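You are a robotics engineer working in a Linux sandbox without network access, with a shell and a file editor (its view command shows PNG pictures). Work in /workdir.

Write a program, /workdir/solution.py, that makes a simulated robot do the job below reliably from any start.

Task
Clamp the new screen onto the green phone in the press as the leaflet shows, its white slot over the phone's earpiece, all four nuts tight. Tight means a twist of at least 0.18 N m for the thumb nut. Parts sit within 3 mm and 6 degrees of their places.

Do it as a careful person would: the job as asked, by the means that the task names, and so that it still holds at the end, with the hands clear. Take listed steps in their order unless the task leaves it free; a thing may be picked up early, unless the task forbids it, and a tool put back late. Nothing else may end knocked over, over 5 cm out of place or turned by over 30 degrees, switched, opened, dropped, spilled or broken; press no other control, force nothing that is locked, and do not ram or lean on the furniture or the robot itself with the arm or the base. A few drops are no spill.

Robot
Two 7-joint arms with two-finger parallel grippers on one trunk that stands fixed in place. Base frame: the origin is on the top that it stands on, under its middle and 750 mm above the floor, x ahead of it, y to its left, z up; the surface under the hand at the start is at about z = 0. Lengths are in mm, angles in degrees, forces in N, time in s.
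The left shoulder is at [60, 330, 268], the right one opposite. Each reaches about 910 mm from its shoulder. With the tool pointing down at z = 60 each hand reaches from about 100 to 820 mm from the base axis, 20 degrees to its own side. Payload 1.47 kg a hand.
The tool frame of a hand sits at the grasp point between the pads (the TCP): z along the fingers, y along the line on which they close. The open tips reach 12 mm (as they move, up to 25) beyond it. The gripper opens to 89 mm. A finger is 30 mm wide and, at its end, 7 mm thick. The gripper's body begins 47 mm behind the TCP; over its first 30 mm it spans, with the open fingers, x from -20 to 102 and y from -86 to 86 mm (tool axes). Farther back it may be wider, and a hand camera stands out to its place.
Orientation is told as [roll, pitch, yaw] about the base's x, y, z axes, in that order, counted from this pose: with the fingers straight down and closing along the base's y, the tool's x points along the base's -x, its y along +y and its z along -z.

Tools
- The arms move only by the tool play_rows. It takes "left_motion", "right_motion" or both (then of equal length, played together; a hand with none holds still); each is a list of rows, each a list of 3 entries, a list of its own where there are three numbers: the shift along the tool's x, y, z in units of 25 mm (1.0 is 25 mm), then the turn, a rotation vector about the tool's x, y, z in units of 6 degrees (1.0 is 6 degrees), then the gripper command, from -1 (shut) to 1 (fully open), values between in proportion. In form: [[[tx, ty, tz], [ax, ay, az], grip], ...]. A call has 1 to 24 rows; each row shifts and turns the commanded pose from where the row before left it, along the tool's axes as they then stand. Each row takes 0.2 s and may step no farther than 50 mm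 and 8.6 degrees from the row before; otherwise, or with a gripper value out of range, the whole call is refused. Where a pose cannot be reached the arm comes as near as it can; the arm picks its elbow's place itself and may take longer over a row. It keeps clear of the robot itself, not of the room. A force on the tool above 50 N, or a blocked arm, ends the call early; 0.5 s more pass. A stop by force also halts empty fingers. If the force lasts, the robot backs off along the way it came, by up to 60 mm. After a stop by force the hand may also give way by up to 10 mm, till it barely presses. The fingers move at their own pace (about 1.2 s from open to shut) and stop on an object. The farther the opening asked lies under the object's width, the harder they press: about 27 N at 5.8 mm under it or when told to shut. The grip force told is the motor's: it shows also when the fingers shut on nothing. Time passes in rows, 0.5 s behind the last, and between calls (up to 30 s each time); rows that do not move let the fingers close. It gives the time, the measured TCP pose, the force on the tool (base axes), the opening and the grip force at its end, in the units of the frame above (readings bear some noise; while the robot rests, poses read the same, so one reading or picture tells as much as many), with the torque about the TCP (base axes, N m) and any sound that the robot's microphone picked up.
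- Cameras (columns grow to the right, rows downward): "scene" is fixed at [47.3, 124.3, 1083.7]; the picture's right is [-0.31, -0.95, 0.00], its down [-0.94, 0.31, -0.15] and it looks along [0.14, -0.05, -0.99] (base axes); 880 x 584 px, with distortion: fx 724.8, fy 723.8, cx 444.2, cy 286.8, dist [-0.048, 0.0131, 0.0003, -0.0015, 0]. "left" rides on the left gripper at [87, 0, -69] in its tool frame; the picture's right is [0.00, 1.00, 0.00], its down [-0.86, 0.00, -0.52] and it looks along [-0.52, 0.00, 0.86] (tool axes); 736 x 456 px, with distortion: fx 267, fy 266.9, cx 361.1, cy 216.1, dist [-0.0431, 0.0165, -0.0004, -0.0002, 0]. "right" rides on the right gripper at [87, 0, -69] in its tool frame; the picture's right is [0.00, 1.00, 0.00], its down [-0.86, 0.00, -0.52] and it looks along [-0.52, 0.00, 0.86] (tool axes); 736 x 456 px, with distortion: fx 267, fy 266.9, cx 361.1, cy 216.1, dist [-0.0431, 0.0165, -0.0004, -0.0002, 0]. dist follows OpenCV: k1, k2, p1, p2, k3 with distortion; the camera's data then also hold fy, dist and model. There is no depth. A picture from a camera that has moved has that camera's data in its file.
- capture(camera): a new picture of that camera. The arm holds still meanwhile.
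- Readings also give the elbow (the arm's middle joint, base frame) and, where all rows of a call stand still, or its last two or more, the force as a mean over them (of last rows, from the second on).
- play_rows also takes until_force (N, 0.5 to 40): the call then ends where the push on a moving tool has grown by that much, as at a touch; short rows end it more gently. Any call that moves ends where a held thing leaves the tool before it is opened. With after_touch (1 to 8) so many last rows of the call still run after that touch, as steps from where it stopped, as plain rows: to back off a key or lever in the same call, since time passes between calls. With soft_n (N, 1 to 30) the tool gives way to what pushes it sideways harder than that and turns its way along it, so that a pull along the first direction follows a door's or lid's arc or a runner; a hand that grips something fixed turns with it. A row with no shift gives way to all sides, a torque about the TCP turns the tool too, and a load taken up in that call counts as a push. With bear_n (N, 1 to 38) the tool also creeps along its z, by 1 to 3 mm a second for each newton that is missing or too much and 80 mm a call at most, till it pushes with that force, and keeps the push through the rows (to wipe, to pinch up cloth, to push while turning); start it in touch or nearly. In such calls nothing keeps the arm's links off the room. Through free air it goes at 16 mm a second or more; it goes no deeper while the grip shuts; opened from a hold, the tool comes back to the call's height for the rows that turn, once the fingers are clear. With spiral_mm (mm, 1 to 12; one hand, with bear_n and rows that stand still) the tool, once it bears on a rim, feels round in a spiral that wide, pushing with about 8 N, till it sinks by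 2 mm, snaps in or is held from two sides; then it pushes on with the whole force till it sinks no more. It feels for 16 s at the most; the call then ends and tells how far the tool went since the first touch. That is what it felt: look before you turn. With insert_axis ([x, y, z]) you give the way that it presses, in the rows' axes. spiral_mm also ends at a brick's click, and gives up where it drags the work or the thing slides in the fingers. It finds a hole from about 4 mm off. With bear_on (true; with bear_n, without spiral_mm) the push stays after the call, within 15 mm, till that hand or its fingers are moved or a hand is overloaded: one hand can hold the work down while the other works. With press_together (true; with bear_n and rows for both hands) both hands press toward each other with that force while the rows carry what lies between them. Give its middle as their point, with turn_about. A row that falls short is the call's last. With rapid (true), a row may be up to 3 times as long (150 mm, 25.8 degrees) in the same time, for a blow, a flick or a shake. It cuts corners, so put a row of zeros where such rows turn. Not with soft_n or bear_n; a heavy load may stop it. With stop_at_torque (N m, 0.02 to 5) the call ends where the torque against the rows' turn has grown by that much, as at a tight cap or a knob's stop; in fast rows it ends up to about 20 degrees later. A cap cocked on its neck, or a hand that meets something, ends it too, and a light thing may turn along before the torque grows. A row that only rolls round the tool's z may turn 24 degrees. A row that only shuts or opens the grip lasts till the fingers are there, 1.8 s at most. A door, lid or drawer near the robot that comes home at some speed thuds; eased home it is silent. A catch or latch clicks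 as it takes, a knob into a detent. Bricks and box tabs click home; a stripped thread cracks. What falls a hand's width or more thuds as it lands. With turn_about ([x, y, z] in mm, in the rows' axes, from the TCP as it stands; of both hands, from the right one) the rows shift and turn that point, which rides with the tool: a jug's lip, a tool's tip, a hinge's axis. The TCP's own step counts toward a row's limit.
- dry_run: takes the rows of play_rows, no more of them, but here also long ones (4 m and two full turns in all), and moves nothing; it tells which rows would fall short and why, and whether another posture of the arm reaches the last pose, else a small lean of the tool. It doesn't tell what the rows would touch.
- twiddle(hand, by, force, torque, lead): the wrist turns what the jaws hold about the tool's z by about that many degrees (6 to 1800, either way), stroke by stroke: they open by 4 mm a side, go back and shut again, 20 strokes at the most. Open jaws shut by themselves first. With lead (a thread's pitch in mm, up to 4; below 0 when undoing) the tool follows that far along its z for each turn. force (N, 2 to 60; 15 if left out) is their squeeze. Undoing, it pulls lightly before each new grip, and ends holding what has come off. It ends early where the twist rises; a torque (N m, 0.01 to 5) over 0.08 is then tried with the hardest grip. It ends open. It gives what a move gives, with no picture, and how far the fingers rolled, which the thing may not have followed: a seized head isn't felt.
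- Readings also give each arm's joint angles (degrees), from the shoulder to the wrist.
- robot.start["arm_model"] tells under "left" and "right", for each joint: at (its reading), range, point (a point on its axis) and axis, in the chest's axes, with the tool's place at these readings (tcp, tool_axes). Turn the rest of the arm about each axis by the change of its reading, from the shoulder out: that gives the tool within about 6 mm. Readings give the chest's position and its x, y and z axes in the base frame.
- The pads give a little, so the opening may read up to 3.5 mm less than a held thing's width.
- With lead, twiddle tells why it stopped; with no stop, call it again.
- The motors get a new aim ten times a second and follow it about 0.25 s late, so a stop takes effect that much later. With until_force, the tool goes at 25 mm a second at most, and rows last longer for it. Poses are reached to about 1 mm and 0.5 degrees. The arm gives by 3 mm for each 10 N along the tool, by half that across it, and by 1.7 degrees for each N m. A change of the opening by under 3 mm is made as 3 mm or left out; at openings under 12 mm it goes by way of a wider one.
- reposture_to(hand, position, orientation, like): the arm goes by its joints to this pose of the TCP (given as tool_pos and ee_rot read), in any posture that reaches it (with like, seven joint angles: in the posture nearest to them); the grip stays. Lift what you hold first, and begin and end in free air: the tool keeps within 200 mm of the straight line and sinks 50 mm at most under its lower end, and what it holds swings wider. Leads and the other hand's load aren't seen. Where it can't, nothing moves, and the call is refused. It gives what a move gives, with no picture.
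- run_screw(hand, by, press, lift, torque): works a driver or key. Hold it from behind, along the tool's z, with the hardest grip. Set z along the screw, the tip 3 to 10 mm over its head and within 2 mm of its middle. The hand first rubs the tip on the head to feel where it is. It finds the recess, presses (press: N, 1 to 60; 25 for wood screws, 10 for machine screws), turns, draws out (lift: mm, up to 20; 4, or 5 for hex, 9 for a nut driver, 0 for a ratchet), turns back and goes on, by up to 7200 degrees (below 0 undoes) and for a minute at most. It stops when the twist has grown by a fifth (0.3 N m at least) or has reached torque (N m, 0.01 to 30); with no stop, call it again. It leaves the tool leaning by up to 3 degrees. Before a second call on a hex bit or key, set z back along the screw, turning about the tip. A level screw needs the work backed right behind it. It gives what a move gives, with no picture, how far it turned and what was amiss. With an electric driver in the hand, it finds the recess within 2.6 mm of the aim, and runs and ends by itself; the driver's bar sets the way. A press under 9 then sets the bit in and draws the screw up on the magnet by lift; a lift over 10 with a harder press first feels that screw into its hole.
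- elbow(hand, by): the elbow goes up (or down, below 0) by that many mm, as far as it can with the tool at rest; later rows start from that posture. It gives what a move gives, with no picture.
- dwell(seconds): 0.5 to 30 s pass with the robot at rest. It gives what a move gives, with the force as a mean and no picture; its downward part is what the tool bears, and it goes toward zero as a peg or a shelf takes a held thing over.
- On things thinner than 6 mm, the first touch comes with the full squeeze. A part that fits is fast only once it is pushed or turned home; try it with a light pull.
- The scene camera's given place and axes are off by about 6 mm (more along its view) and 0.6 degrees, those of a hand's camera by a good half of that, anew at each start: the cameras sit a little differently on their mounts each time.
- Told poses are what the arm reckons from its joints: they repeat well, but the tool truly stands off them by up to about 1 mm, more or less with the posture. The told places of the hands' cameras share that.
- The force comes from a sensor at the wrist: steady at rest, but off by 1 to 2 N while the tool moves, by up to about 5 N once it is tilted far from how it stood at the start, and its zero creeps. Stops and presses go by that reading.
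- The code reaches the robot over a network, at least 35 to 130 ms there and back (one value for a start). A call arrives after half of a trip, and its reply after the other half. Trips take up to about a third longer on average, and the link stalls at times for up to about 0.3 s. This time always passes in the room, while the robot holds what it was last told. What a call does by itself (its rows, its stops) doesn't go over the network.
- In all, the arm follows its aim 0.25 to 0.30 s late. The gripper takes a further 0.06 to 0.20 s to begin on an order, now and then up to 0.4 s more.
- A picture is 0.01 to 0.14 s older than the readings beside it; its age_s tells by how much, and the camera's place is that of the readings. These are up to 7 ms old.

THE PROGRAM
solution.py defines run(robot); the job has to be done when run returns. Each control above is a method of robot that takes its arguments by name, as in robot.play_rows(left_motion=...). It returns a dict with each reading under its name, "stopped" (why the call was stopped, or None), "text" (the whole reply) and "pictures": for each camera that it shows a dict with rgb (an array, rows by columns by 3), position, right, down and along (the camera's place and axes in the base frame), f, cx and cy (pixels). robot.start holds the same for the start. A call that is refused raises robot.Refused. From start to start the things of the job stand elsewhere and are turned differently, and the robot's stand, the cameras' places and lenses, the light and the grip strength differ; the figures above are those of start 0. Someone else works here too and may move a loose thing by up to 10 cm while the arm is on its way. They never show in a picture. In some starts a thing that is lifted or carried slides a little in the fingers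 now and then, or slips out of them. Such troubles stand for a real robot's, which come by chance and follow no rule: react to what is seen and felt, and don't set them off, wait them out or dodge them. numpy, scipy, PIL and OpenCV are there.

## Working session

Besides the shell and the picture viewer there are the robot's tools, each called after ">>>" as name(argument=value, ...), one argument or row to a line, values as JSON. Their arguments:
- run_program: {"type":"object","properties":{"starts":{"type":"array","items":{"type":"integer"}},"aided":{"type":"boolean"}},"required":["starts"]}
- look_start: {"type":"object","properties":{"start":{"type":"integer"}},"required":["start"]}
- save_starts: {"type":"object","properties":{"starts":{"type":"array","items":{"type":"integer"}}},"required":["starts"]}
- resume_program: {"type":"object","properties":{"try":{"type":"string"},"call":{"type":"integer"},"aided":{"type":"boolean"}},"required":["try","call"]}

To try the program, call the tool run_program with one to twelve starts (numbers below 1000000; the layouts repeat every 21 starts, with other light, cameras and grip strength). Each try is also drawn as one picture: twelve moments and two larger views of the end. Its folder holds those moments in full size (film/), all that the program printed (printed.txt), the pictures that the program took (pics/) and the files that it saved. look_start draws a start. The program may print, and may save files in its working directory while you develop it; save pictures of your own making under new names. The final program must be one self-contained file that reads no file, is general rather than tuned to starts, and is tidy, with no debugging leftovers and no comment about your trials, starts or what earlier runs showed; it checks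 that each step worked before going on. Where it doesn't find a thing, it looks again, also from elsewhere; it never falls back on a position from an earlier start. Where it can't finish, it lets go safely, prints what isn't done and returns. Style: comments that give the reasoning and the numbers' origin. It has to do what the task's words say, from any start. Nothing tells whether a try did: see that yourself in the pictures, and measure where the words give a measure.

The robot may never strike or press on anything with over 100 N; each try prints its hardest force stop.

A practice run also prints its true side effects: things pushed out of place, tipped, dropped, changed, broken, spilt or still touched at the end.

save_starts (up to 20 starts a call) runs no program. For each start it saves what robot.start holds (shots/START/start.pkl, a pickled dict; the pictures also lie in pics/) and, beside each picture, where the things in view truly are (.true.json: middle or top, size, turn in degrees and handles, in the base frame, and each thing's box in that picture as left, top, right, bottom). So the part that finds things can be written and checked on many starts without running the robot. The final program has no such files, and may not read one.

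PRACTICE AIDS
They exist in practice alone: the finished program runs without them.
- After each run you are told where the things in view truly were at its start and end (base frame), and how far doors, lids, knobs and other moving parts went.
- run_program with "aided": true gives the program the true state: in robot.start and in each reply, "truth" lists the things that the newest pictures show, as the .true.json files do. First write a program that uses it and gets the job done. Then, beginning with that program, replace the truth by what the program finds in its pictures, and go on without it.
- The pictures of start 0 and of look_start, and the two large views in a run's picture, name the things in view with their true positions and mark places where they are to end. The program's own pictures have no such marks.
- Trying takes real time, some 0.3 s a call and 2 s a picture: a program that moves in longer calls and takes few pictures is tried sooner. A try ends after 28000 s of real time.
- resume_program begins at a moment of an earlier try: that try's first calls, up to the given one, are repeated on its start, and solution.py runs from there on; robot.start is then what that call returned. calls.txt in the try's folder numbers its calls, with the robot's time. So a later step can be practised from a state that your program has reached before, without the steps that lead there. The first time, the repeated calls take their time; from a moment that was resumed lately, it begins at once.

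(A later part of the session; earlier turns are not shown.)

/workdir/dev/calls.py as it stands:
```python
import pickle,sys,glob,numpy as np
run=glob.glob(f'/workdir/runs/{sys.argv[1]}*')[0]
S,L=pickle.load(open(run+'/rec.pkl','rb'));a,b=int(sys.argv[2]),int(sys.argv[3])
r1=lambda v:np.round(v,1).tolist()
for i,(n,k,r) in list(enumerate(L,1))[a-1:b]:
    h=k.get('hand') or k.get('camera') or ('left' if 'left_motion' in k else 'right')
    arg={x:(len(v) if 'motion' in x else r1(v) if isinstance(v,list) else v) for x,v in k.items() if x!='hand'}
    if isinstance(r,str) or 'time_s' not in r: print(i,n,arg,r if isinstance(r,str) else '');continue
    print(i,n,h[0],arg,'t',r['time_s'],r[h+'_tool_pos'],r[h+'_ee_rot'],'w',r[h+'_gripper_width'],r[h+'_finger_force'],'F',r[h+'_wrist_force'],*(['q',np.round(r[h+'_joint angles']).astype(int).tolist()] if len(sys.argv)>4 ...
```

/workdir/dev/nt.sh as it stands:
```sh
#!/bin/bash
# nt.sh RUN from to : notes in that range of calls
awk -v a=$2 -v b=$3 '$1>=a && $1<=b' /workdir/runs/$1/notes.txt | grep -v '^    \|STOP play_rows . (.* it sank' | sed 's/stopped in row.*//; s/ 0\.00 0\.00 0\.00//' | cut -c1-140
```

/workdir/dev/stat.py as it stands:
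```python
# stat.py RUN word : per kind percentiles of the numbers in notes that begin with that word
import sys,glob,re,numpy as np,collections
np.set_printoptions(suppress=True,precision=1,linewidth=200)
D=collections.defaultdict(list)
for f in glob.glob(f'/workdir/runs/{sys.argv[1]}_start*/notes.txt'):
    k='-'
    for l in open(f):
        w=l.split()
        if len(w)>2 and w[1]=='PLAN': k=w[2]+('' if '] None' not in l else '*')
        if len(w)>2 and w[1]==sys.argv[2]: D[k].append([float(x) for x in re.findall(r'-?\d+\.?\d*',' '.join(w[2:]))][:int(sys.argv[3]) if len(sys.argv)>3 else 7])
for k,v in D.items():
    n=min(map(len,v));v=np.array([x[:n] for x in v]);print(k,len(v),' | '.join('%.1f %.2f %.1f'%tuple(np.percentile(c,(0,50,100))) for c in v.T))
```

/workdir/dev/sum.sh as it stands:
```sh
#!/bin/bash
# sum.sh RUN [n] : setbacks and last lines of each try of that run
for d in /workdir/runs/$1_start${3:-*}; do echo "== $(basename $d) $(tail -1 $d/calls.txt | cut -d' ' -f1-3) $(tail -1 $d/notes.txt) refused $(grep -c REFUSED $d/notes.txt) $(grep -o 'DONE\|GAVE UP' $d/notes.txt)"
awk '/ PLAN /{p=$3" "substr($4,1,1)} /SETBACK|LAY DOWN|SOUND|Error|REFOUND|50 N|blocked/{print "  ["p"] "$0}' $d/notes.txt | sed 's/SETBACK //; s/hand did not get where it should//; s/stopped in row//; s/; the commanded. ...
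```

>>> run_program(
  starts=[217,218,219,220,223,225,229],
)

```text
start 217: the program ran to its end; ended at 1558 s after 564 calls; force stops 0; side effects: none; picture: runs/037_start217/film.png
truly, at the start (base frame, mm): press base middle [357.0, 399.0, 32.0], turned -91.0 degrees; corner stop middle [285.0, 196.0, 10.0], turned 84.0 degrees; corner stop middle [222.0, 364.0, 10.0], turned 11.0 degrees; corner stop middle [230.0, 453.0, 10.0], turned 69.0 degrees; corner stop middle [437.0, 175.0, 10.0], turned -150.0 degrees; silicone pad middle [557.0, 59.0, 3.0], turned -66.0 degrees; screenless phone middle [113.0, 584.0, 4.0], turned -168.0 degrees; new screen middle [354.0, 580.0, 13.0], turned -90.0 degrees; press plate middle [454.0, 583.0, 5.0], turned -94.0 degrees; clamp bar middle [474.0, 383.0, 6.0], turned -172.0 degrees; clamp bar middle [150.0, 337.0, 6.0], turned 170.0 degrees; thick washer middle [242.0, 103.0, 12.0], turned -90.0 degrees; thick washer middle [292.0, 103.0, 12.0], turned -90.0 degrees; thick washer middle [342.0, 103.0, 12.0], turned -90.0 degrees; thick washer middle [392.0, 103.0, 12.0], turned -90.0 degrees; thumb nut middle [65.0, 106.0, 8.0], turned -40.0 degrees
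truly, at the end (base frame, mm): press base middle [356.0, 399.0, 32.0], turned -91.0 degrees; corner stop middle [388.0, 330.0, 24.0], turned -91.0 degrees; corner stop middle [390.0, 465.0, 24.0], turned 0.0 degrees; corner stop middle [325.0, 467.0, 24.0], turned 89.0 degrees; corner stop middle [323.0, 332.0, 24.0], turned 177.0 degrees; silicone pad middle [358.0, 398.0, 16.0], turned -91.0 degrees; screenless phone middle [357.0, 398.0, 23.0], turned 89.0 degrees; press plate middle [357.0, 397.0, 33.0], turned -90.0 degrees; clamp bar middle [358.0, 438.0, 44.0], turned -91.0 degrees; clamp bar middle [355.0, 359.0, 44.0], turned 89.0 degrees; thick washer middle [308.0, 359.0, 52.0], turned -25.0 degrees; thick washer middle [309.0, 440.0, 52.0], turned -32.0 degrees; thick washer middle [405.0, 438.0, 52.0], turned -32.0 degrees; thick washer middle [404.0, 358.0, 52.0], turned -61.0 degrees; thumb nut middle [309.0, 440.0, 62.0], turned -6.0 degrees; thumb nut middle [405.0, 438.0, 62.0], turned -168.0 degrees
The screen is clamped on the phone, and all four nuts are tight.

start 218: the program ran to its end; ended at 1669 s after 629 calls; force stops 0; side effects: none; picture: runs/037_start218/film.png
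truly, at the start (base frame, mm): press base middle [353.0, 287.0, 32.0], turned 96.0 degrees; corner stop middle [195.0, 55.0, 10.0], turned 76.0 degrees; corner stop middle [264.0, 126.0, 10.0], turned -166.0 degrees; corner stop middle [260.0, 463.0, 10.0], turned 73.0 degrees; corner stop middle [181.0, 346.0, 10.0], turned 135.0 degrees; silicone pad middle [456.0, 55.0, 3.0], turned -83.0 degrees; screenless phone middle [210.0, 584.0, 4.0], turned 55.0 degrees; new screen middle [354.0, 480.0, 13.0], turned -90.0 degrees; press plate middle [453.0, 505.0, 5.0], turned -64.0 degrees; clamp bar middle [125.0, 433.0, 6.0], turned -76.0 degrees; clamp bar middle [84.0, 213.0, 6.0], turned -108.0 degrees; thick washer middle [242.0, 3.0, 12.0], turned -90.0 degrees; thick washer middle [292.0, 3.0, 12.0], turned -90.0 degrees; thick washer middle [342.0, 3.0, 12.0], turned -90.0 degrees; thick washer middle [392.0, 3.0, 12.0], turned -90.0 degrees; thumb nut middle [333.0, -52.0, 8.0], turned 16.0 degrees
truly, at the end (base frame, mm): press base middle [351.0, 286.0, 32.0], turned 95.0 degrees; corner stop middle [390.0, 222.0, 24.0], turned -83.0 degrees; corner stop middle [325.0, 216.0, 24.0], turned -175.0 degrees; corner stop middle [378.0, 356.0, 24.0], turned 7.0 degrees; corner stop middle [313.0, 351.0, 24.0], turned 95.0 degrees; silicone pad middle [350.0, 286.0, 16.0], turned -85.0 degrees; screenless phone middle [351.0, 285.0, 23.0], turned -85.0 degrees; press plate middle [351.0, 285.0, 33.0], turned -85.0 degrees; clamp bar middle [355.0, 247.0, 44.0], turned -85.0 degrees; clamp bar middle [347.0, 326.0, 44.0], turned -85.0 degrees; thick washer middle [299.0, 321.0, 51.0], turned -86.0 degrees; thick washer middle [307.0, 242.0, 51.0], turned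 -85.0 degrees; thick washer middle [403.0, 251.0, 52.0], turned -84.0 degrees; thick washer middle [395.0, 330.0, 52.0], turned -54.0 degrees; thumb nut middle [403.0, 251.0, 62.0], turned -3.0 degrees; thumb nut middle [395.0, 331.0, 62.0], turned -128.0 degrees
The screen is clamped on the phone, and all four nuts are tight.

start 219: the program ran to its end; ended at 536 s after 365 calls; force stops 1, the hardest at 50 N; side effects: none; picture: runs/037_start219/film.png
truly, at the start (base frame, mm): press base middle [344.0, 258.0, 32.0], turned -91.0 degrees; corner stop middle [196.0, 163.0, 10.0], turned -136.0 degrees; corner stop middle [450.0, 246.0, 10.0], turned -70.0 degrees; corner stop middle [159.0, 299.0, 10.0], turned -76.0 degrees; corner stop middle [230.0, 226.0, 10.0], turned 7.0 degrees; silicone pad middle [506.0, -65.0, 3.0], turned -131.0 degrees; screenless phone middle [189.0, 500.0, 4.0], turned 115.0 degrees; new screen middle [354.0, 480.0, 13.0], turned -90.0 degrees; press plate middle [515.0, 549.0, 5.0], turned 157.0 degrees; clamp bar middle [422.0, 130.0, 6.0], turned -87.0 degrees; clamp bar middle [325.0, 62.0, 6.0], turned -87.0 degrees; thick washer middle [245.0, 3.0, 12.0], turned -87.0 degrees; thick washer middle [292.0, 3.0, 12.0], turned -90.0 degrees; thick washer middle [342.0, 3.0, 12.0], turned -90.0 degrees; thick washer middle [392.0, 3.0, 12.0], turned -90.0 degrees; thumb nut middle [96.0, 41.0, 8.0], turned 138.0 degrees
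truly, at the end (base frame, mm): press base middle [344.0, 258.0, 32.0], turned -91.0 degrees; corner stop middle [310.0, 191.0, 24.0], turned 178.0 degrees; corner stop middle [378.0, 324.0, 24.0], turned -1.0 degrees; corner stop middle [313.0, 326.0, 24.0], turned 89.0 degrees; corner stop middle [375.0, 190.0, 24.0], turned -91.0 degrees; silicone pad middle [344.0, 259.0, 17.0], turned -92.0 degrees; screenless phone middle [317.0, 475.0, 13.0], turned 90.0 degrees; new screen middle [328.0, 481.0, 11.0], turned -88.0 degrees; press plate middle [515.0, 549.0, 5.0], turned 157.0 degrees; clamp bar middle [422.0, 130.0, 6.0], turned -87.0 degrees; clamp bar middle [325.0, 62.0, 6.0], turned -87.0 degrees; thick washer middle [245.0, 3.0, 12.0], turned -87.0 degrees; thick washer middle [292.0, 3.0, 12.0], turned -90.0 degrees; thick washer middle [342.0, 3.0, 12.0], turned -90.0 degrees; thick washer middle [392.0, 3.0, 12.0], turned -90.0 degrees; thumb nut middle [96.0, 41.0, 8.0], turned 138.0 degrees
Not done (there is no free way for the left hand): 1 phone to put on, 1 screen to put on, 1 plate to put on, 2 bar to put on, 4 washer to put on, 4 nut to put on

start 220: the program ran to its end; ended at 1628 s after 629 calls; force stops 0; side effects: none; picture: runs/037_start220/film.png
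truly, at the start (base frame, mm): press base middle [346.0, 318.0, 32.0], turned -103.0 degrees; corner stop middle [172.0, 260.0, 10.0], turned 0.0 degrees; corner stop middle [157.0, 317.0, 10.0], turned -115.0 degrees; corner stop middle [161.0, 522.0, 10.0], turned 100.0 degrees; silicone pad middle [497.0, 42.0, 3.0], turned -24.0 degrees; screenless phone middle [265.0, 551.0, 4.0], turned -84.0 degrees; new screen middle [353.0, 526.0, 13.0], turned -88.0 degrees; press plate middle [449.0, 516.0, 5.0], turned -90.0 degrees; clamp bar middle [342.0, 168.0, 6.0], turned -87.0 degrees; clamp bar middle [340.0, 111.0, 6.0], turned -87.0 degrees; thick washer middle [242.0, 53.0, 12.0], turned -90.0 degrees; thick washer middle [292.0, 53.0, 12.0], turned -90.0 degrees; thick washer middle [342.0, 53.0, 12.0], turned -90.0 degrees; thick washer middle [392.0, 53.0, 12.0], turned -90.0 degrees; thumb nut middle [307.0, -26.0, 8.0], turned 120.0 degrees; thumb nut middle [200.0, -38.0, 8.0], turned -150.0 degrees
truly, at the end (base frame, mm): press base middle [347.0, 318.0, 32.0], turned -103.0 degrees; corner stop middle [364.0, 245.0, 24.0], turned -103.0 degrees; corner stop middle [393.0, 377.0, 24.0], turned -13.0 degrees; corner stop middle [301.0, 259.0, 24.0], turned 167.0 degrees; corner stop middle [330.0, 391.0, 24.0], turned 78.0 degrees; silicone pad middle [348.0, 317.0, 16.0], turned 77.0 degrees; screenless phone middle [347.0, 318.0, 23.0], turned -103.0 degrees; press plate middle [348.0, 318.0, 33.0], turned -103.0 degrees; clamp bar middle [338.0, 279.0, 44.0], turned -102.0 degrees; clamp bar middle [356.0, 357.0, 44.0], turned -104.0 degrees; thick washer middle [292.0, 289.0, 52.0], turned -67.0 degrees; thick washer middle [402.0, 347.0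, 52.0], turned -43.0 degrees; thumb nut middle [291.0, 290.0, 62.0], turned 56.0 degrees; thumb nut middle [403.0, 347.0, 61.0], turned -167.0 degrees; thumb nut middle [309.0, 368.0, 62.0], turned -155.0 degrees; thumb nut middle [385.0, 269.0, 62.0], turned -123.0 degrees
The screen is clamped on the phone, and all four nuts are tight.

start 223: the program ran to its end; ended at 1565 s after 566 calls; force stops 0; side effects: none; picture: runs/037_start223/film.png
truly, at the start (base frame, mm): press base middle [321.0, 293.0, 32.0], turned -81.0 degrees; corner stop middle [258.0, -74.0, 10.0], turned 63.0 degrees; corner stop middle [228.0, 445.0, 10.0], turned -2.0 degrees; corner stop middle [457.0, 413.0, 10.0], turned -111.0 degrees; corner stop middle [184.0, 135.0, 10.0], turned -12.0 degrees; silicone pad middle [465.0, 175.0, 3.0], turned -102.0 degrees; screenless phone middle [184.0, 583.0, 4.0], turned 22.0 degrees; new screen middle [354.0, 480.0, 13.0], turned -90.0 degrees; press plate middle [494.0, 604.0, 5.0], turned 80.0 degrees; clamp bar middle [153.0, 230.0, 6.0], turned -82.0 degrees; clamp bar middle [310.0, 96.0, 6.0], turned -67.0 degrees; thick washer middle [242.0, 3.0, 12.0], turned -90.0 degrees; thick washer middle [292.0, 3.0, 12.0], turned -90.0 degrees; thick washer middle [342.0, 3.0, 12.0], turned -90.0 degrees; thick washer middle [392.0, 3.0, 12.0], turned -90.0 degrees; thumb nut middle [50.0, 147.0, 8.0], turned -83.0 degrees
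truly, at the end (base frame, mm): press base middle [321.0, 293.0, 32.0], turned -81.0 degrees; corner stop middle [300.0, 222.0, 24.0], turned -170.0 degrees; corner stop middle [279.0, 355.0, 24.0], turned 99.0 degrees; corner stop middle [343.0, 365.0, 24.0], turned 10.0 degrees; corner stop middle [364.0, 232.0, 24.0], turned -80.0 degrees; silicone pad middle [321.0, 294.0, 16.0], turned -81.0 degrees; screenless phone middle [321.0, 293.0, 23.0], turned -81.0 degrees; new screen middle [321.0, 294.0, 27.0], turned -81.0 degrees; press plate middle [321.0, 294.0, 33.0], turned 99.0 degrees; clamp bar middle [314.0, 333.0, 44.0], turned -80.0 degrees; clamp bar middle [327.0, 254.0, 44.0], turned -81.0 degrees; thick washer middle [281.0, 247.0, 52.0], turned -82.0 degrees; thick washer middle [268.0, 325.0, 52.0], turned -104.0 degrees; thick washer middle [375.0, 261.0, 52.0], turned -81.0 degrees; thick washer middle [363.0, 340.0, 52.0], turned -54.0 degrees; thumb nut middle [268.0, 325.0, 62.0], turned 158.0 degrees
The screen is clamped on the phone, and all four nuts are tight.

start 225: the program ran to its end; ended at 1727 s after 660 calls; force stops 0; side effects: none; picture: runs/037_start225/film.png
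truly, at the start (base frame, mm): press base middle [375.0, 291.0, 32.0], turned -146.0 degrees; corner stop middle [394.0, -89.0, 10.0], turned -162.0 degrees; corner stop middle [190.0, 364.0, 10.0], turned 165.0 degrees; corner stop middle [203.0, 100.0, 10.0], turned -93.0 degrees; silicone pad middle [467.0, 70.0, 3.0], turned -90.0 degrees; screenless phone middle [195.0, 534.0, 4.0], turned 134.0 degrees; new screen middle [354.0, 480.0, 13.0], turned -90.0 degrees; press plate middle [444.0, 514.0, 5.0], turned -101.0 degrees; clamp bar middle [178.0, 217.0, 6.0], turned 50.0 degrees; clamp bar middle [220.0, -104.0, 6.0], turned -92.0 degrees; thick washer middle [242.0, 3.0, 12.0], turned -90.0 degrees; thick washer middle [292.0, 3.0, 12.0], turned -90.0 degrees; thick washer middle [342.0, 3.0, 12.0], turned -90.0 degrees; thick washer middle [392.0, 3.0, 12.0], turned -90.0 degrees; thumb nut middle [329.0, -92.0, 8.0], turned 29.0 degrees; thumb nut middle [450.0, -92.0, 8.0], turned -110.0 degrees
truly, at the end (base frame, mm): press base middle [375.0, 292.0, 32.0], turned -146.0 degrees; corner stop middle [413.0, 356.0, 24.0], turned 33.0 degrees; corner stop middle [301.0, 281.0, 24.0], turned 125.0 degrees; corner stop middle [449.0, 303.0, 24.0], turned -58.0 degrees; corner stop middle [337.0, 227.0, 24.0], turned -147.0 degrees; silicone pad middle [375.0, 292.0, 16.0], turned -146.0 degrees; screenless phone middle [375.0, 292.0, 23.0], turned 34.0 degrees; new screen middle [375.0, 291.0, 27.0], turned 34.0 degrees; press plate middle [375.0, 292.0, 33.0], turned -146.0 degrees; clamp bar middle [342.0, 269.0, 44.0], turned 34.0 degrees; clamp bar middle [409.0, 314.0, 44.0], turned 35.0 degrees; thick washer middle [315.0, 309.0, 52.0],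 turned -87.0 degrees; thick washer middle [381.0, 353.0, 51.0], turned -26.0 degrees; thick washer middle [369.0, 229.0, 52.0], turned -84.0 degrees; thick washer middle [435.0, 274.0, 52.0], turned -56.0 degrees; thumb nut middle [315.0, 309.0, 61.0], turned 71.0 degrees
The screen is clamped on the phone, and all four nuts are tight.

start 229: the program ran to its end; ended at 1574 s after 591 calls; force stops 0; side effects: none; picture: runs/037_start229/film.png
truly, at the start (base frame, mm): press base middle [349.0, 284.0, 32.0], turned -90.0 degrees; corner stop middle [100.0, 78.0, 10.0], turned 86.0 degrees; corner stop middle [476.0, 265.0, 10.0], turned -83.0 degrees; corner stop middle [242.0, 376.0, 10.0], turned 101.0 degrees; corner stop middle [233.0, 213.0, 10.0], turned -119.0 degrees; silicone pad middle [467.0, 70.0, 3.0], turned -90.0 degrees; screenless phone middle [232.0, 491.0, 4.0], turned -95.0 degrees; new screen middle [354.0, 480.0, 13.0], turned -90.0 degrees; press plate middle [438.0, 477.0, 5.0], turned -97.0 degrees; clamp bar middle [324.0, 153.0, 6.0], turned 88.0 degrees; clamp bar middle [352.0, 60.0, 6.0], turned 106.0 degrees; thick washer middle [242.0, 3.0, 12.0], turned -90.0 degrees; thick washer middle [282.0, 3.0, 12.0], turned -92.0 degrees; thick washer middle [342.0, 3.0, 12.0], turned -90.0 degrees; thick washer middle [392.0, 3.0, 12.0], turned -90.0 degrees; thumb nut middle [258.0, -60.0, 8.0], turned -20.0 degrees
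truly, at the end (base frame, mm): press base middle [349.0, 284.0, 32.0], turned -90.0 degrees; corner stop middle [316.0, 351.0, 24.0], turned 90.0 degrees; corner stop middle [382.0, 217.0, 24.0], turned -88.0 degrees; corner stop middle [381.0, 352.0, 24.0], turned 0.0 degrees; corner stop middle [317.0, 216.0, 24.0], turned 179.0 degrees; silicone pad middle [349.0, 285.0, 16.0], turned -90.0 degrees; screenless phone middle [349.0, 283.0, 23.0], turned -90.0 degrees; press plate middle [349.0, 284.0, 33.0], turned -90.0 degrees; clamp bar middle [349.0, 323.0, 44.0], turned 90.0 degrees; clamp bar middle [350.0, 245.0, 44.0], turned 90.0 degrees; thick washer middle [302.0, 244.0, 51.0], turned -82.0 degrees; thick washer middle [301.0, 323.0, 51.0], turned -94.0 degrees; thick washer middle [397.0, 324.0, 52.0], turned -33.0 degrees; thumb nut middle [302.0, 244.0, 61.0], turned -143.0 degrees; thumb nut middle [398.0, 245.0, 62.0], turned -80.0 degrees; thumb nut middle [301.0, 324.0, 61.0], turned -22.0 degrees
The screen is clamped on the phone, and all four nuts are tight.
```

```bash
cd /workdir; dev/sum.sh 037 30
```

```text
== 037_start217 564 1558.2 s cpu 50 refused 0 DONE
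== 037_start218 629 1668.9 s cpu 62 refused 0 DONE
  [stop l] 133 the stop is not where it was
  [stop l] 140 REFOUND stop [451 403 0.00] 0.00 None 0.81 []
  [phone l] 192 the left  ( 4 : the held thing left the tool; the com
  [phone l] 199 REFOUND phone [233 573 0.00] 0.00 None 0.87 []
  [nut l] 434 the left  ( 9 : the held thing left the tool; the com
  [nut l] 441 REFOUND nut [420 43 0.00] 0.00 None 0.87 []
== 037_start219 363 536.4 s cpu 49 refused 2 GAVE UP
  [phone l] 197 the left  ( 9 : the held thing left the tool; the com
  [phone l] 204 REFOUND phone [331 469 15.0] 5.6 None 0.51 []
  [phone l] 214 the fingers did not get hold of the phone
  [phone l] 221 REFOUND phone [316 469 9.5] 17.5 None 0.77 []
  [phone l] 232 the fingers did not get hold of the phone
  [phone l] 240 REFOUND phone [307 469 8.0] 14.8 None 0.77 []
  [phone l] 251 the fingers did not get hold of the phone
  [phone l] 259 REFOUND phone [315 470 8.9] 16.9 None 0.74 []
  [phone l] 270 the fingers did not get hold of the phone
  [phone l] 278 REFOUND phone [315 471 9.1] 17.2 None 0.76 []
  [phone l] 289 the fingers did not get hold of the phone
  [phone l] 297 REFOUND phone [305 471 7.5] 14.1 None 0.80 []
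  [phone l] 307 STOP play_rows 1 : the force on the tool passed its limit at 50 N (the readings are from after the stop); the
  [phone l] 308 the fingers did not get hold of the phone
  [phone l] 316 REFOUND phone [311 473 8.3] 15.6 None 0.75 []
  [phone l] 327 the fingers did not get hold of the phone
  [phone l] 335 REFOUND phone [315 474 9.0] 17.0 None 0.76 []
  [phone l] 346 the fingers did not get hold of the phone
  [phone l] 354 REFOUND phone [319 475 9.3] 18.1 None 0.76 []
  [phone l] 364 there is no free way for the left hand
== 037_start220 625 1627.9 s cpu 62 refused 4 DONE
  [stop r] 52 there is no free way for the right hand
  [washer r] 371 the fingers did not get hold of the washer
  [washer r] 378 REFOUND washer [293 52 10.0] 0.00 None 0.84 []
  [washer r] 388 the fingers did not get hold of the washer
  [washer r] 395 REFOUND washer [243 56 10.0] 0.00 None 0.87 []
  [nut l] 448 the nut is not where it was
  [nut l] 455 REFOUND nut [228 -85 0.00] 0.00 None 0.95 []
== 037_start223 566 1564.9 s cpu 88 refused 0 DONE
  [washer r] 347 the right  ( 9 : the held thing left the tool; the c
  [washer r] 354 REFOUND washer [345 108 0.00] 0.00 None 0.90 []
== 037_start225 660 1726.6 s cpu 60 refused 0 DONE
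  [phone l] 202 the left  ( 7 : the held thing left the tool; the com
  [phone l] 209 REFOUND phone [264 539 0.00] 0.00 None 0.83 []
  [plate l] 269 the left  ( 7 : the held thing left the tool; the com
  [plate l] 282 REFOUND plate [396 486 9.2] 14.5 None 0.65 []
  [nut l] 508 the left  ( 6 : the held thing left the tool; the com
  [nut l] 515 REFOUND nut [278 -50 16.0] 180 None 0.74 []
  [nut l] 560 REFOUND nut [324 89 0.00] 0.00 None 0.80 []
== 037_start229 591 1573.7 s cpu 54 refused 0 DONE
  [pad l] 159 the pad is not where it was
  [pad l] 166 REFOUND pad [465 166 0.00] 0.00 None 0.85 []
  [plate l] 246 the left  ( 5 : the held thing left the tool; the com
  [plate l] 253 REFOUND plate [449 460 0.00] 0.00 None 0.91 []
```

View /workdir/runs/037_start219/film.png

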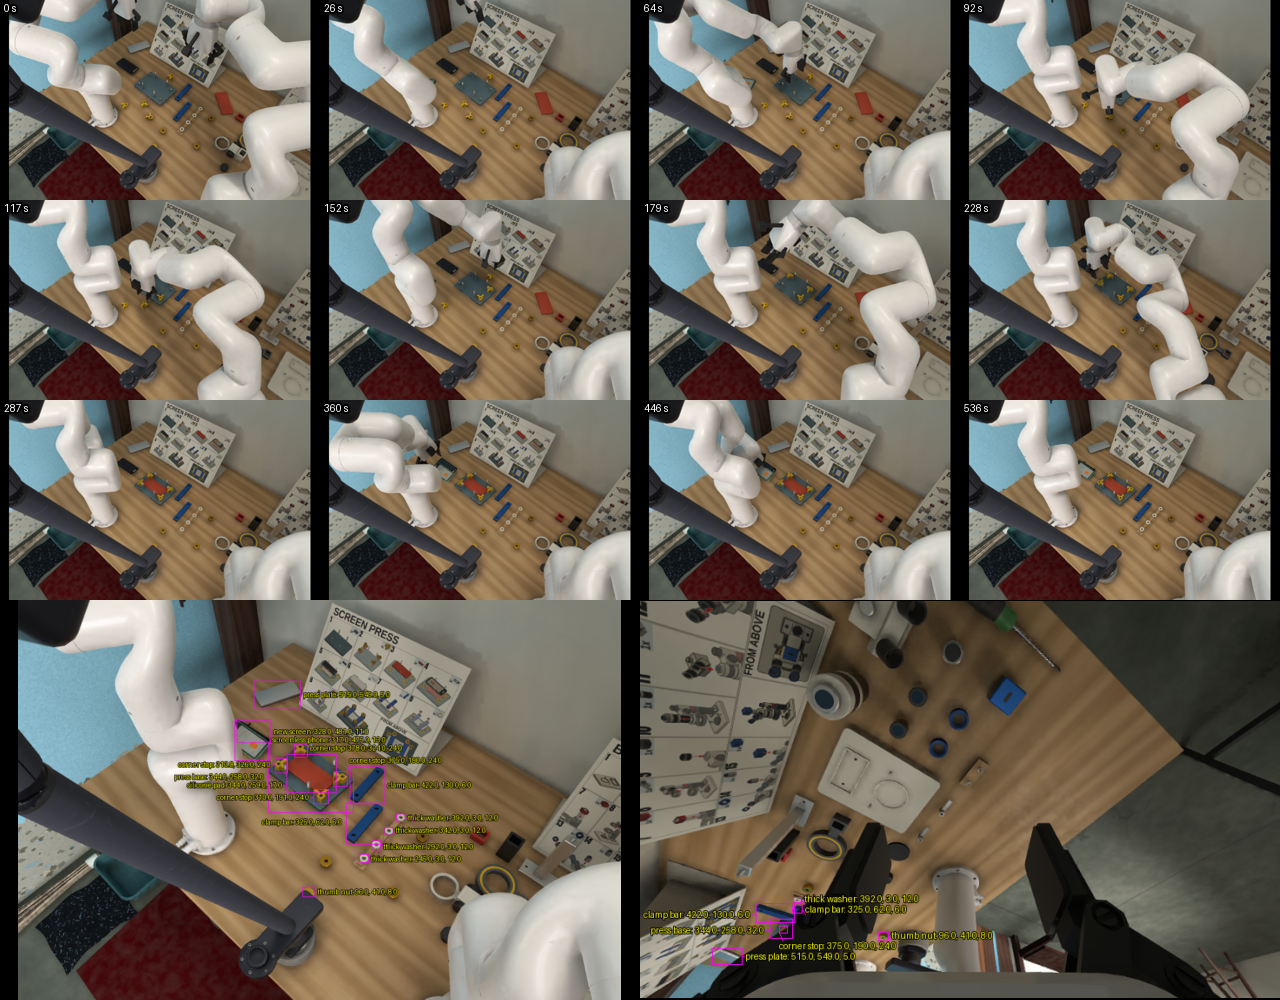

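```bash
cd /workdir; dev/nt.sh 037_start219 183 260 | grep -v SNAP | cut -c1-150; python3 dev/calls.py 037_start219 208 214 | cut -c1-200;  python3 dev/calls.py 037_start219 226 232 | cut -c1-200; cat dev/pics.py | head -20; python3 dev/pics.py 037_start219 1 200 202 204 210 217 219
```

```text
183 follow [-0.49 1.1 0.03] 0.89 2.9
183 PLAN phone left [233 550 0.00] 0 1.5 0.00 0.00 [-51 -7.2 -1.2 168 -0.46 19.6 -141]
188 follow [1.6 0.10 0.04] 0.76 1.8
191 follow [-0.38 -0.54 -0.07] 0.77 0
193 grip 0.10 [-0.10 0.00 0.00]
194 follow [0.19 -0.00 0.05] 0.69 0
195 STOP play_rows 9 (left hand): the held thing left the tool; the commanded pose is now the measured one
197 SETBACK the left hand did not get where it should (
204 sightings [0.51 331 469 15.0 5.6] [0.00 311 295 16.8 4.2] [0.00 378 290 14.0 0.00]
204 REFOUND phone [331 469 15.0] 5.6 None 0.51 []
204 PLAN phone left [331 469 15.0] None 1.7 5.6 0.00 [-24 -4.2 -1.5 158 -1.3 32 65]
207 follow [-0.82 0.36 0.83] 0.66 2.8
210 follow [-0.26 -0.08 -0.26] 0.58 0
212 grip -8.0 [0.80 0.40 1.8]
214 SETBACK the fingers did not get hold of the phone
221 sightings [0.77 316 469 9.5 17.5] [0.00 310 292 14.0 0.00] [0.00 344 258 22 0.00]
221 REFOUND phone [316 469 9.5] 17.5 None 0.77 []
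221 PLAN phone left [316 469 9.5] None 4.7 17.5 0.00 [-22 -9.6 -0.68 171 67 6.9 1.7]
225 follow [-0.28 0.34 0.04] 0.82 2.8
228 follow [-0.34 -0.47 -0.09] 0.87 0
230 STOP play_rows 1 (left hand): the held thing left the tool; the commanded pose is now the measured one
230 grip -8.0 [-0.90 -0.60 3.5]
232 SETBACK the fingers did not get hold of the phone
240 sightings [0.77 307 469 8.0 14.8] [0.00 343 334 8.3 18.0] [0.00 343 258 21 0.00]
240 REFOUND phone [307 469 8.0] 14.8 None 0.77 []
240 PLAN phone left [307 469 8.0] None 6.9 14.8 0.00 [-31 -9.4 2.4 171 52 9.2 10.7]
244 follow [-0.24 0.58 0.08] 0.79 2.7
247 follow [-0.41 -0.57 -0.07] 0.88 0
249 STOP play_rows 1 (left hand): the held thing left the tool; the commanded pose is now the measured one
249 grip -7.7 [-1.2 0.00 1.1]
251 SETBACK the fingers did not get hold of the phone
259 sightings [0.74 315 470 8.9 16.9] [0.00 343 330 14.0 0.00] [0.00 343 258 21 0.00]
259 REFOUND phone [315 470 8.9] 16.9 None 0.74 []
259 PLAN phone left [315 470 8.9] None 8.6 16.9 0.00 [0.89 -13.3 -27 175 41 1.7 23]
208 dry_run {'left_motion': 24} 
209 play_rows l {'left_motion': 2} t 308.4 [335.6, 460.9, 63.6] [-5.3, -2.0, -90.7] w 75.6 0.1 F [-0.2, 0.4, -0.2] 
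210 capture {'camera': 'left'} 
211 play_rows l {'left_motion': 6, 'until_force': 6} t 310.2 [333.3, 459.1, 39.1] [-5.2, -2.0, -90.7] w 75.6 0.0 F [0.0, 0.1, 0.0] 
212 play_rows l {'left_motion': 1} t 311.4 [333.9, 459.6, 39.7] [-5.1, -1.9, -90.7] w 56.0 0.6 F [0.8, 0.4, 1.8] 
213 play_rows l {'left_motion': 1} t 312.6 [333.8, 459.9, 39.3] [-5.1, -1.9, -90.7] w 73.9 0.1 F [-0.2, 0.0, -0.2] 
214 play_rows l {'left_motion': 3} t 314.6 [340.0, 461.9, 112.8] [-5.1, -1.9, -90.7] w 73.9 0.1 F [0.0, 0.1, -0.1] 
226 dry_run {'left_motion': 8} 
227 play_rows l {'left_motion': 2} t 335.3 [302.2, 480.0, 58.7] [17.3, 0.2, -89.7] w 75.9 0.1 F [-0.4, 0.0, 0.1] 
228 capture {'camera': 'left'} 
229 play_rows l {'left_motion': 7, 'until_force': 6} t 337.4 [310.2, 479.7, 35.0] [17.4, 0.3, -89.7] w 75.9 0.1 F [-0.1, 0.1, -0.1] 
230 play_rows l {'left_motion': 1} t 339.7 [310.9, 480.0, 38.1] [17.7, 0.1, -90.0] w 56.0 0.0 F [-0.9, -0.6, 3.5] stopped in row 1 (left hand): the held thing left the tool; the comman
231 play_rows l {'left_motion': 1} t 341.1 [310.7, 480.0, 36.9] [17.6, 0.1, -90.0] w 73.9 0.1 F [0.2, 0.3, 1.7] 
232 play_rows l {'left_motion': 3} t 342.2 [287.9, 480.2, 108.9] [17.6, 0.3, -89.9] w 73.9 0.1 F [-0.5, 0.0, -0.3] 
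# pics.py RUN half call call ... : crops round the fingertips of those captures -> /tmp/v.png
from replay import *
R=Replay(sys.argv[1]);h=int(sys.argv[2]);ims=[]
for n in map(int,sys.argv[3:]):
    while R.log[n-1][0]!='capture': n+=1
    c=R.log[n-1][1]['camera'];im=R.pic(n,c)[...,::-1]
    if h: im=np.pad(im,((200,200),(200,200),(0,0)))[200+230-h:200+230+h,200+361-h:200+361+h];im=cv2.resize(im,(400,400),interpolation=cv2.INTER_CUBIC)
    im=np.ascontiguousarray(im);cv2.putText(im,str(n),(5,20),0,.7,(0,255,0),2);ims.append(im)
w=4 if h else 2
while len(ims)%w: ims.append(ims[0]*0)
cv2.imwrite('/tmp/v.png',np.vstack([np.hstack(ims[i:i+w]) for i in range(0,len(ims),w)]))
```

```bash
cd /workdir; python3 dev/pics.py 037_start219 150 200 202 204 210 217 219 221 225 228 244 247 350
```

```text
(no output)
```

View /tmp/v.png

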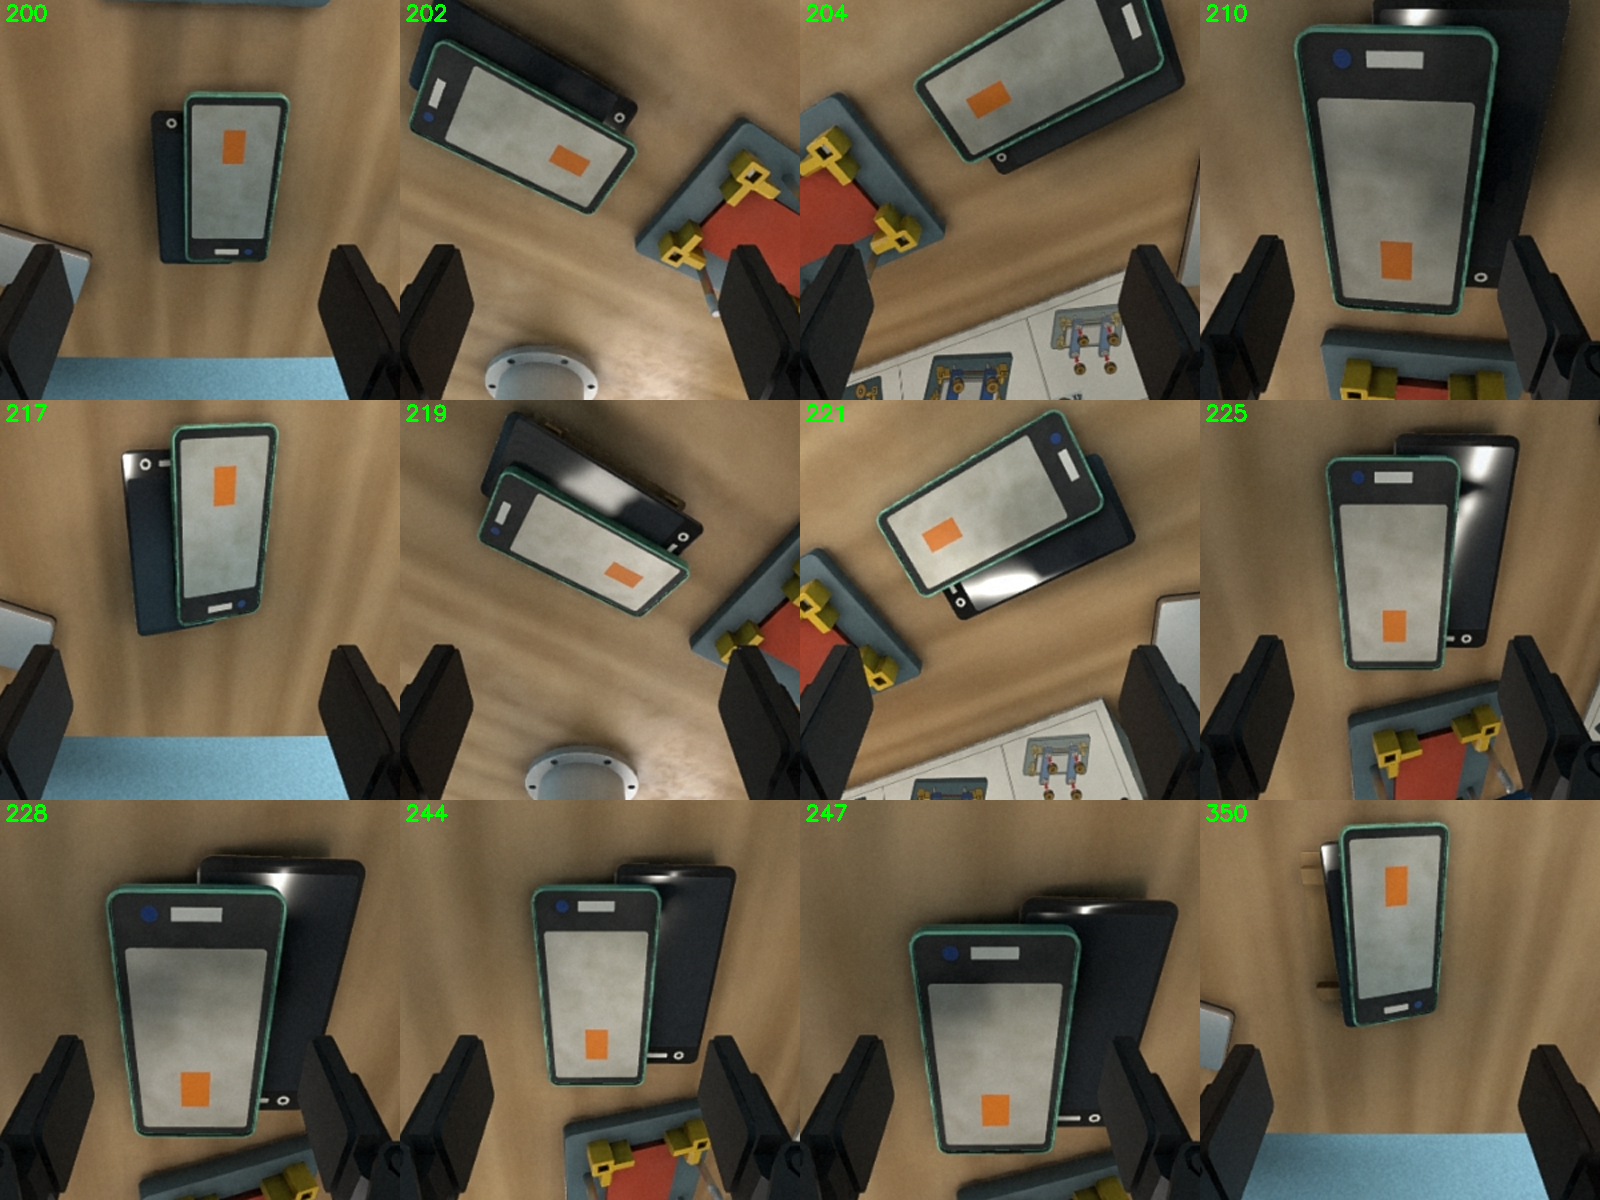

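```bash
cd /workdir; for d in runs/02[5-9]_start* runs/03*_start*; do [ -f $d/notes.txt ] && awk -v d=$(basename $d) '/ PLAN /{p=$3; from=$5" "$6} /STOP play_rows.*left the tool|has slid|slipped out/{ if ($0 ~ /SETBACK/ && $0 ~ /left the tool/) next; s=($0 ~ /left the tool/)?"out":"slid"; w=1; printf "%s %s %s %s from %s ", d, $1, p, s, from} /REFOUND/{if(w){print "->", $4,$5,$6,"tilt",$7; w=0}} END{if(w)print ""}' $d/notes.txt; done | grep -v '037_start219 [23]' | cut -c1-120
```

```text
027_start132 276 plate out from [415 421 027_start132 584 nut out from [464 -259 
027_start134 444 nut out from [426 -72 
027_start138 387 washer out from [283 -125 027_start138 668 nut out from [329 -247 
027_start143 521 nut out from [395 -96 
027_start146 161 phone out from [158 458 
032_start138 67 stop slid from [152 15.7 032_start138 164 stop out from [253 -348 -> [282 -310 15.7] tilt 80
032_start146 384 screen out from [354 383 -> [337 383 12.0] tilt 0.00
032_start146 609 nut out from [538 -121 -> [440 -64 0.00] tilt 0.00
032_start146 629 nut out from [440 -64 -> [498 -28 16.0] tilt 180
032_start146 740 nut out from [463 6.5 -> [161 38 0.00] tilt 0.00
033_start147 108 stop slid from [206 212 -> [356 118 0.00] tilt 0.00
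033_start147 186 pad out from [440 58 -> [395 64 0.00] tilt 0.00
033_start147 302 screen out from [294 495 -> [296 491 0.00] tilt 0.00
033_start147 323 screen out from [296 491 -> [296 486 0.00] tilt 0.00
033_start147 365 screen out from [297 489 -> [298 490 0.00] tilt 0.00
033_start147 386 screen out from [298 490 -> [299 490 0.00] tilt 0.00
033_start147 407 screen out from [299 490 -> [300 487 0.00] tilt 0.00
033_start147 428 screen out from [300 487 -> [301 484 0.00] tilt 0.00
033_start147 449 screen out from [301 484 -> [303 490 0.00] tilt 0.00
033_start147 472 screen out from [303 490 033_start147 474 screen slid from [303 490 
033_start148 221 screen out from [224 558 -> [230 560 0.00] tilt 0.00
033_start148 242 screen out from [230 560 -> [224 561 0.00] tilt 0.00
033_start149 288 screen out from [354 480 -> [273 533 0.00] tilt 0.00
033_start149 367 screen out from [273 561 -> [272 563 0.00] tilt 0.00
033_start149 410 screen out from [277 564 -> [280 554 1.5] tilt 2.7
033_start149 430 screen out from [280 554 -> [280 554 1.5] tilt 2.5
033_start149 451 screen out from [280 554 -> [281 557 0.00] tilt 0.00
033_start149 474 screen out from [281 557 -> [371 356 0.00] tilt 0.00
033_start150 250 screen out from [228 554 -> [229 555 0.00] tilt 0.00
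033_start150 273 screen out from [229 555 -> [358 405 0.00] tilt 0.00
033_start159 235 phone out from [198 214 -> [176 60 0.00] tilt 0.00
033_start159 296 screen out from [266 55 -> [264 56 0.00] tilt 0.00
033_start159 324 screen out from [264 56 -> [262 60 0.00] tilt 0.00
033_start159 478 screen out from [261 61 -> [258 65 0.00] tilt 0.00
033_start159 508 screen out from [258 65 033_start159 510 screen slid from [258 65 -> [243 48 0.00] tilt 0.00
034_start148 241  out from  034_start148 265  out from  
035_start159 127 stop out from [325 -107 035_start159 129 stop slid from [325 -107 -> [83 -127 14.0] tilt 0.00
035_start159 238 stop out from [217 -11.6 -> [116 -98 14.0] tilt 0.00
035_start159 299 stop out from [144 -9.6 -> [164 79 0.00] tilt 0.00
035_start159 530 washer out from [291 -297 -> [306 -267 0.00] tilt 0.00
036_start210 201 phone out from [293 489 -> [381 428 12.8] tilt 5.1
036_start212 589 nut slid from [235 -174 -> [416 446 0.00] tilt 0.00
036_start213 265 bar out from [342 -13.2 -> [336 140 0.00] tilt 0.00
037_start218 190 phone out from [209 582 -> [233 573 0.00] tilt 0.00
037_start218 432 nut out from [332 -53 -> [420 43 0.00] tilt 0.00
037_start219 195 phone out from [233 550 -> [331 469 15.0] tilt 5.6
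037_start220 369 washer out from [293 52 -> [293 52 10.0] tilt 0.00
037_start223 345 washer out from [292 3.6 -> [345 108 0.00] tilt 0.00
037_start225 200 phone out from [196 534 -> [264 539 0.00] tilt 0.00
037_start225 267 plate out from [444 514 -> [396 486 9.2] tilt 14.5
037_start225 506 nut out from [331 -92 -> [278 -50 16.0] tilt 180
037_start229 244 plate out from [439 478 -> [449 460 0.00] tilt 0.00
```

```bash
cd /workdir; dev/nt.sh 037_start220 340 412 | grep -v SNAP | cut -c1-150; python3 dev/calls.py 037_start220 366 370 | cut -c1-200;  python3 dev/calls.py 037_start220 383 387 | cut -c1-200; python3 dev/stat.py 037 grip 4;  python3 dev/pics.py 037_start220 90 364 367 381 384
```

```text
340 follow [-0.16 0.36 -0.00] 0.83 0.00
343 follow [0.07 -0.05 -0.00] 0.87 0
345 grip 0.00 [-0.50 -0.60 0.60]
346 follow [0.61 0.14 -0.00] 0.90 0
348 held [0.36 -0.03 0.10 -0.07 0.54 -0.00] 0.60
348 press [-0.30 0.72 0.34] 1.4 0.58
350 held [0.32 -0.08 0.12 -0.05 0.49 0.00] 0.57
350 press [-0.93 0.54 -0.08] 1.6 0.63
352 down [0.33 0.34 9.3] [-0.60 -0.70 0.60] False
353 spiral [0.66 -0.49 1.6] 
354 down [0.61 -0.54 1.8] [0.40 1.5 0.80] False
357 press [-0.87 0.02 0.04] 1.4 0.63
357 placed [-0.32 -0.79 0.10 0.22 -0.74 -0.01] 0.73
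357 PLAN washer right [293 52 10.0] 1 1.0 0.00 0.00 [59 15.7 0.00 134 0.00 31 -121]
364 follow [-0.18 1.00 0.00] 0.83 0.00
367 follow [-0.67 0.16 0.00] 0.83 0
369 STOP play_rows 1 (right hand): the held thing left the tool; the commanded pose is now the measured one
369 grip -8.4 [0.30 0.00 0.10]
371 SETBACK the fingers did not get hold of the washer
378 sightings [0.84 293 52 10.0 0.00] [0.43 291 289 49 0.00] [0.34 292 289 54 0.00]
378 REFOUND washer [293 52 10.0] 0.00 None 0.84 []
378 PLAN washer right [243 52 10.0] 1 0.53 0.00 0.00 [64 12.4 -0.00 139 0.00 29 -116]
381 follow [-0.36 0.73 -0.00] 0.85 0.00
384 follow [0.73 0.16 -0.00] 0.85 0
386 grip -7.2 [0.30 -1.0 4.1]
388 SETBACK the fingers did not get hold of the washer
395 sightings [0.87 243 56 10.0 0.00] [0.41 309 367 50 0.00] [0.39 292 289 54 0.00]
395 REFOUND washer [243 56 10.0] 0.00 None 0.87 []
395 PLAN washer left [293 52 10.0] 0 1.9 0.00 0.00 [50 3.5 -0.15 151 0.03 25 -130]
403 follow [-0.17 0.94 -0.00] 0.87 0.00
406 follow [-0.36 -0.35 -0.00] 0.91 0
408 grip 0.00 [-0.30 -0.60 0.50]
409 follow [-0.30 -0.30 -0.00] 0.83 0
411 held [-0.30 -0.24 0.09 1.2 -0.06 -0.00] 0.64
411 press [-0.18 -1.0 -0.47] 0.50 0.59
366 play_rows r {'right_motion': 2} t 520.0 [291.2, 53.3, 60.2] [-0.1, 0.0, 0.1] w 32.0 0.1 F [0.6, 0.0, -0.6] 
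367 capture {'camera': 'right'} 
368 play_rows r {'right_motion': 6, 'until_force': 6} t 521.9 [290.9, 52.9, 37.0] [0.0, 0.0, 0.1] w 32.0 0.0 F [0.6, 0.0, -0.6] 
369 play_rows r {'right_motion': 1} t 524.1 [291.1, 53.3, 39.2] [0.0, 0.1, -0.4] w 11.6 0.1 F [0.3, 0.0, 0.1] stopped in row 1 (right hand): the held thing left the tool; the comma
370 play_rows r {'right_motion': 1} t 525.3 [291.1, 53.3, 39.1] [0.0, 0.1, -0.4] w 29.6 0.0 F [0.5, 0.1, -0.5] 
383 play_rows r {'right_motion': 2} t 544.6 [241.0, 52.2, 60.2] [0.0, 0.0, 0.0] w 32.5 0.0 F [0.7, 0.1, -0.3] 
384 capture {'camera': 'right'} 
385 play_rows r {'right_motion': 7, 'until_force': 6} t 546.6 [241.8, 52.2, 37.3] [0.1, 0.0, 0.0] w 32.5 0.1 F [0.6, 0.2, -0.8] 
386 play_rows r {'right_motion': 1} t 548.2 [241.9, 52.6, 38.9] [0.2, 0.0, 0.0] w 12.8 1.1 F [0.3, -1.0, 4.1] 
387 play_rows r {'right_motion': 1} t 549.8 [241.8, 52.5, 39.0] [0.1, 0.0, 0.0] w 30.4 0.1 F [0.5, 0.2, -0.6] 
stop 28 -0.1 0.00 0.1 | -0.5 0.00 0.5 | -0.4 0.00 0.5 | -0.1 0.20 0.6
stop* 11 -0.4 0.00 0.1 | -0.8 0.10 0.9 | -1.5 0.10 0.3 | -1.8 0.30 1.5
pad 7 -2.4 -1.90 -1.6 | -1.3 -0.30 0.7 | -0.4 -0.20 0.2 | 0.0 0.40 4.7
phone 9 -0.2 0.00 0.1 | -0.7 -0.10 0.2 | -0.5 0.00 0.3 | -0.1 0.00 1.4
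screen 6 -0.3 -0.20 -0.2 | -0.5 -0.05 0.3 | -0.4 0.00 0.3 | -0.1 0.35 1.1
plate 8 -0.1 0.00 0.0 | -1.5 -0.40 0.1 | -1.3 -0.25 0.2 | -0.2 0.35 2.3
plate* 1 0.0 0.00 0.0 | 0.6 0.60 0.6 | 0.4 0.40 0.4 | 0.0 0.00 0.0
bar 12 -0.1 -0.05 0.0 | -0.7 -0.05 0.4 | -0.8 0.05 0.6 | -0.4 0.20 1.1
washer 27 -8.4 0.00 0.1 | -2.4 0.00 1.0 | -3.1 0.00 0.7 | -0.5 0.10 7.2
nut 26 -1.8 -0.40 0.1 | -0.8 0.00 0.6 | -1.5 -0.10 1.2 | -0.7 0.10 3.4
nut* 5 -1.3 -0.50 0.0 | -0.2 0.00 0.7 | -0.9 -0.10 1.1 | 0.1 1.80 2.8
phone* 9 -8.3 -8.00 0.1 | -1.9 -0.90 0.8 | -0.8 -0.10 0.4 | 0.3 2.70 4.1
bar* 4 -0.1 -0.10 -0.1 | -1.5 -0.45 0.5 | -1.2 0.00 1.2 | -1.6 -0.05 0.3
```

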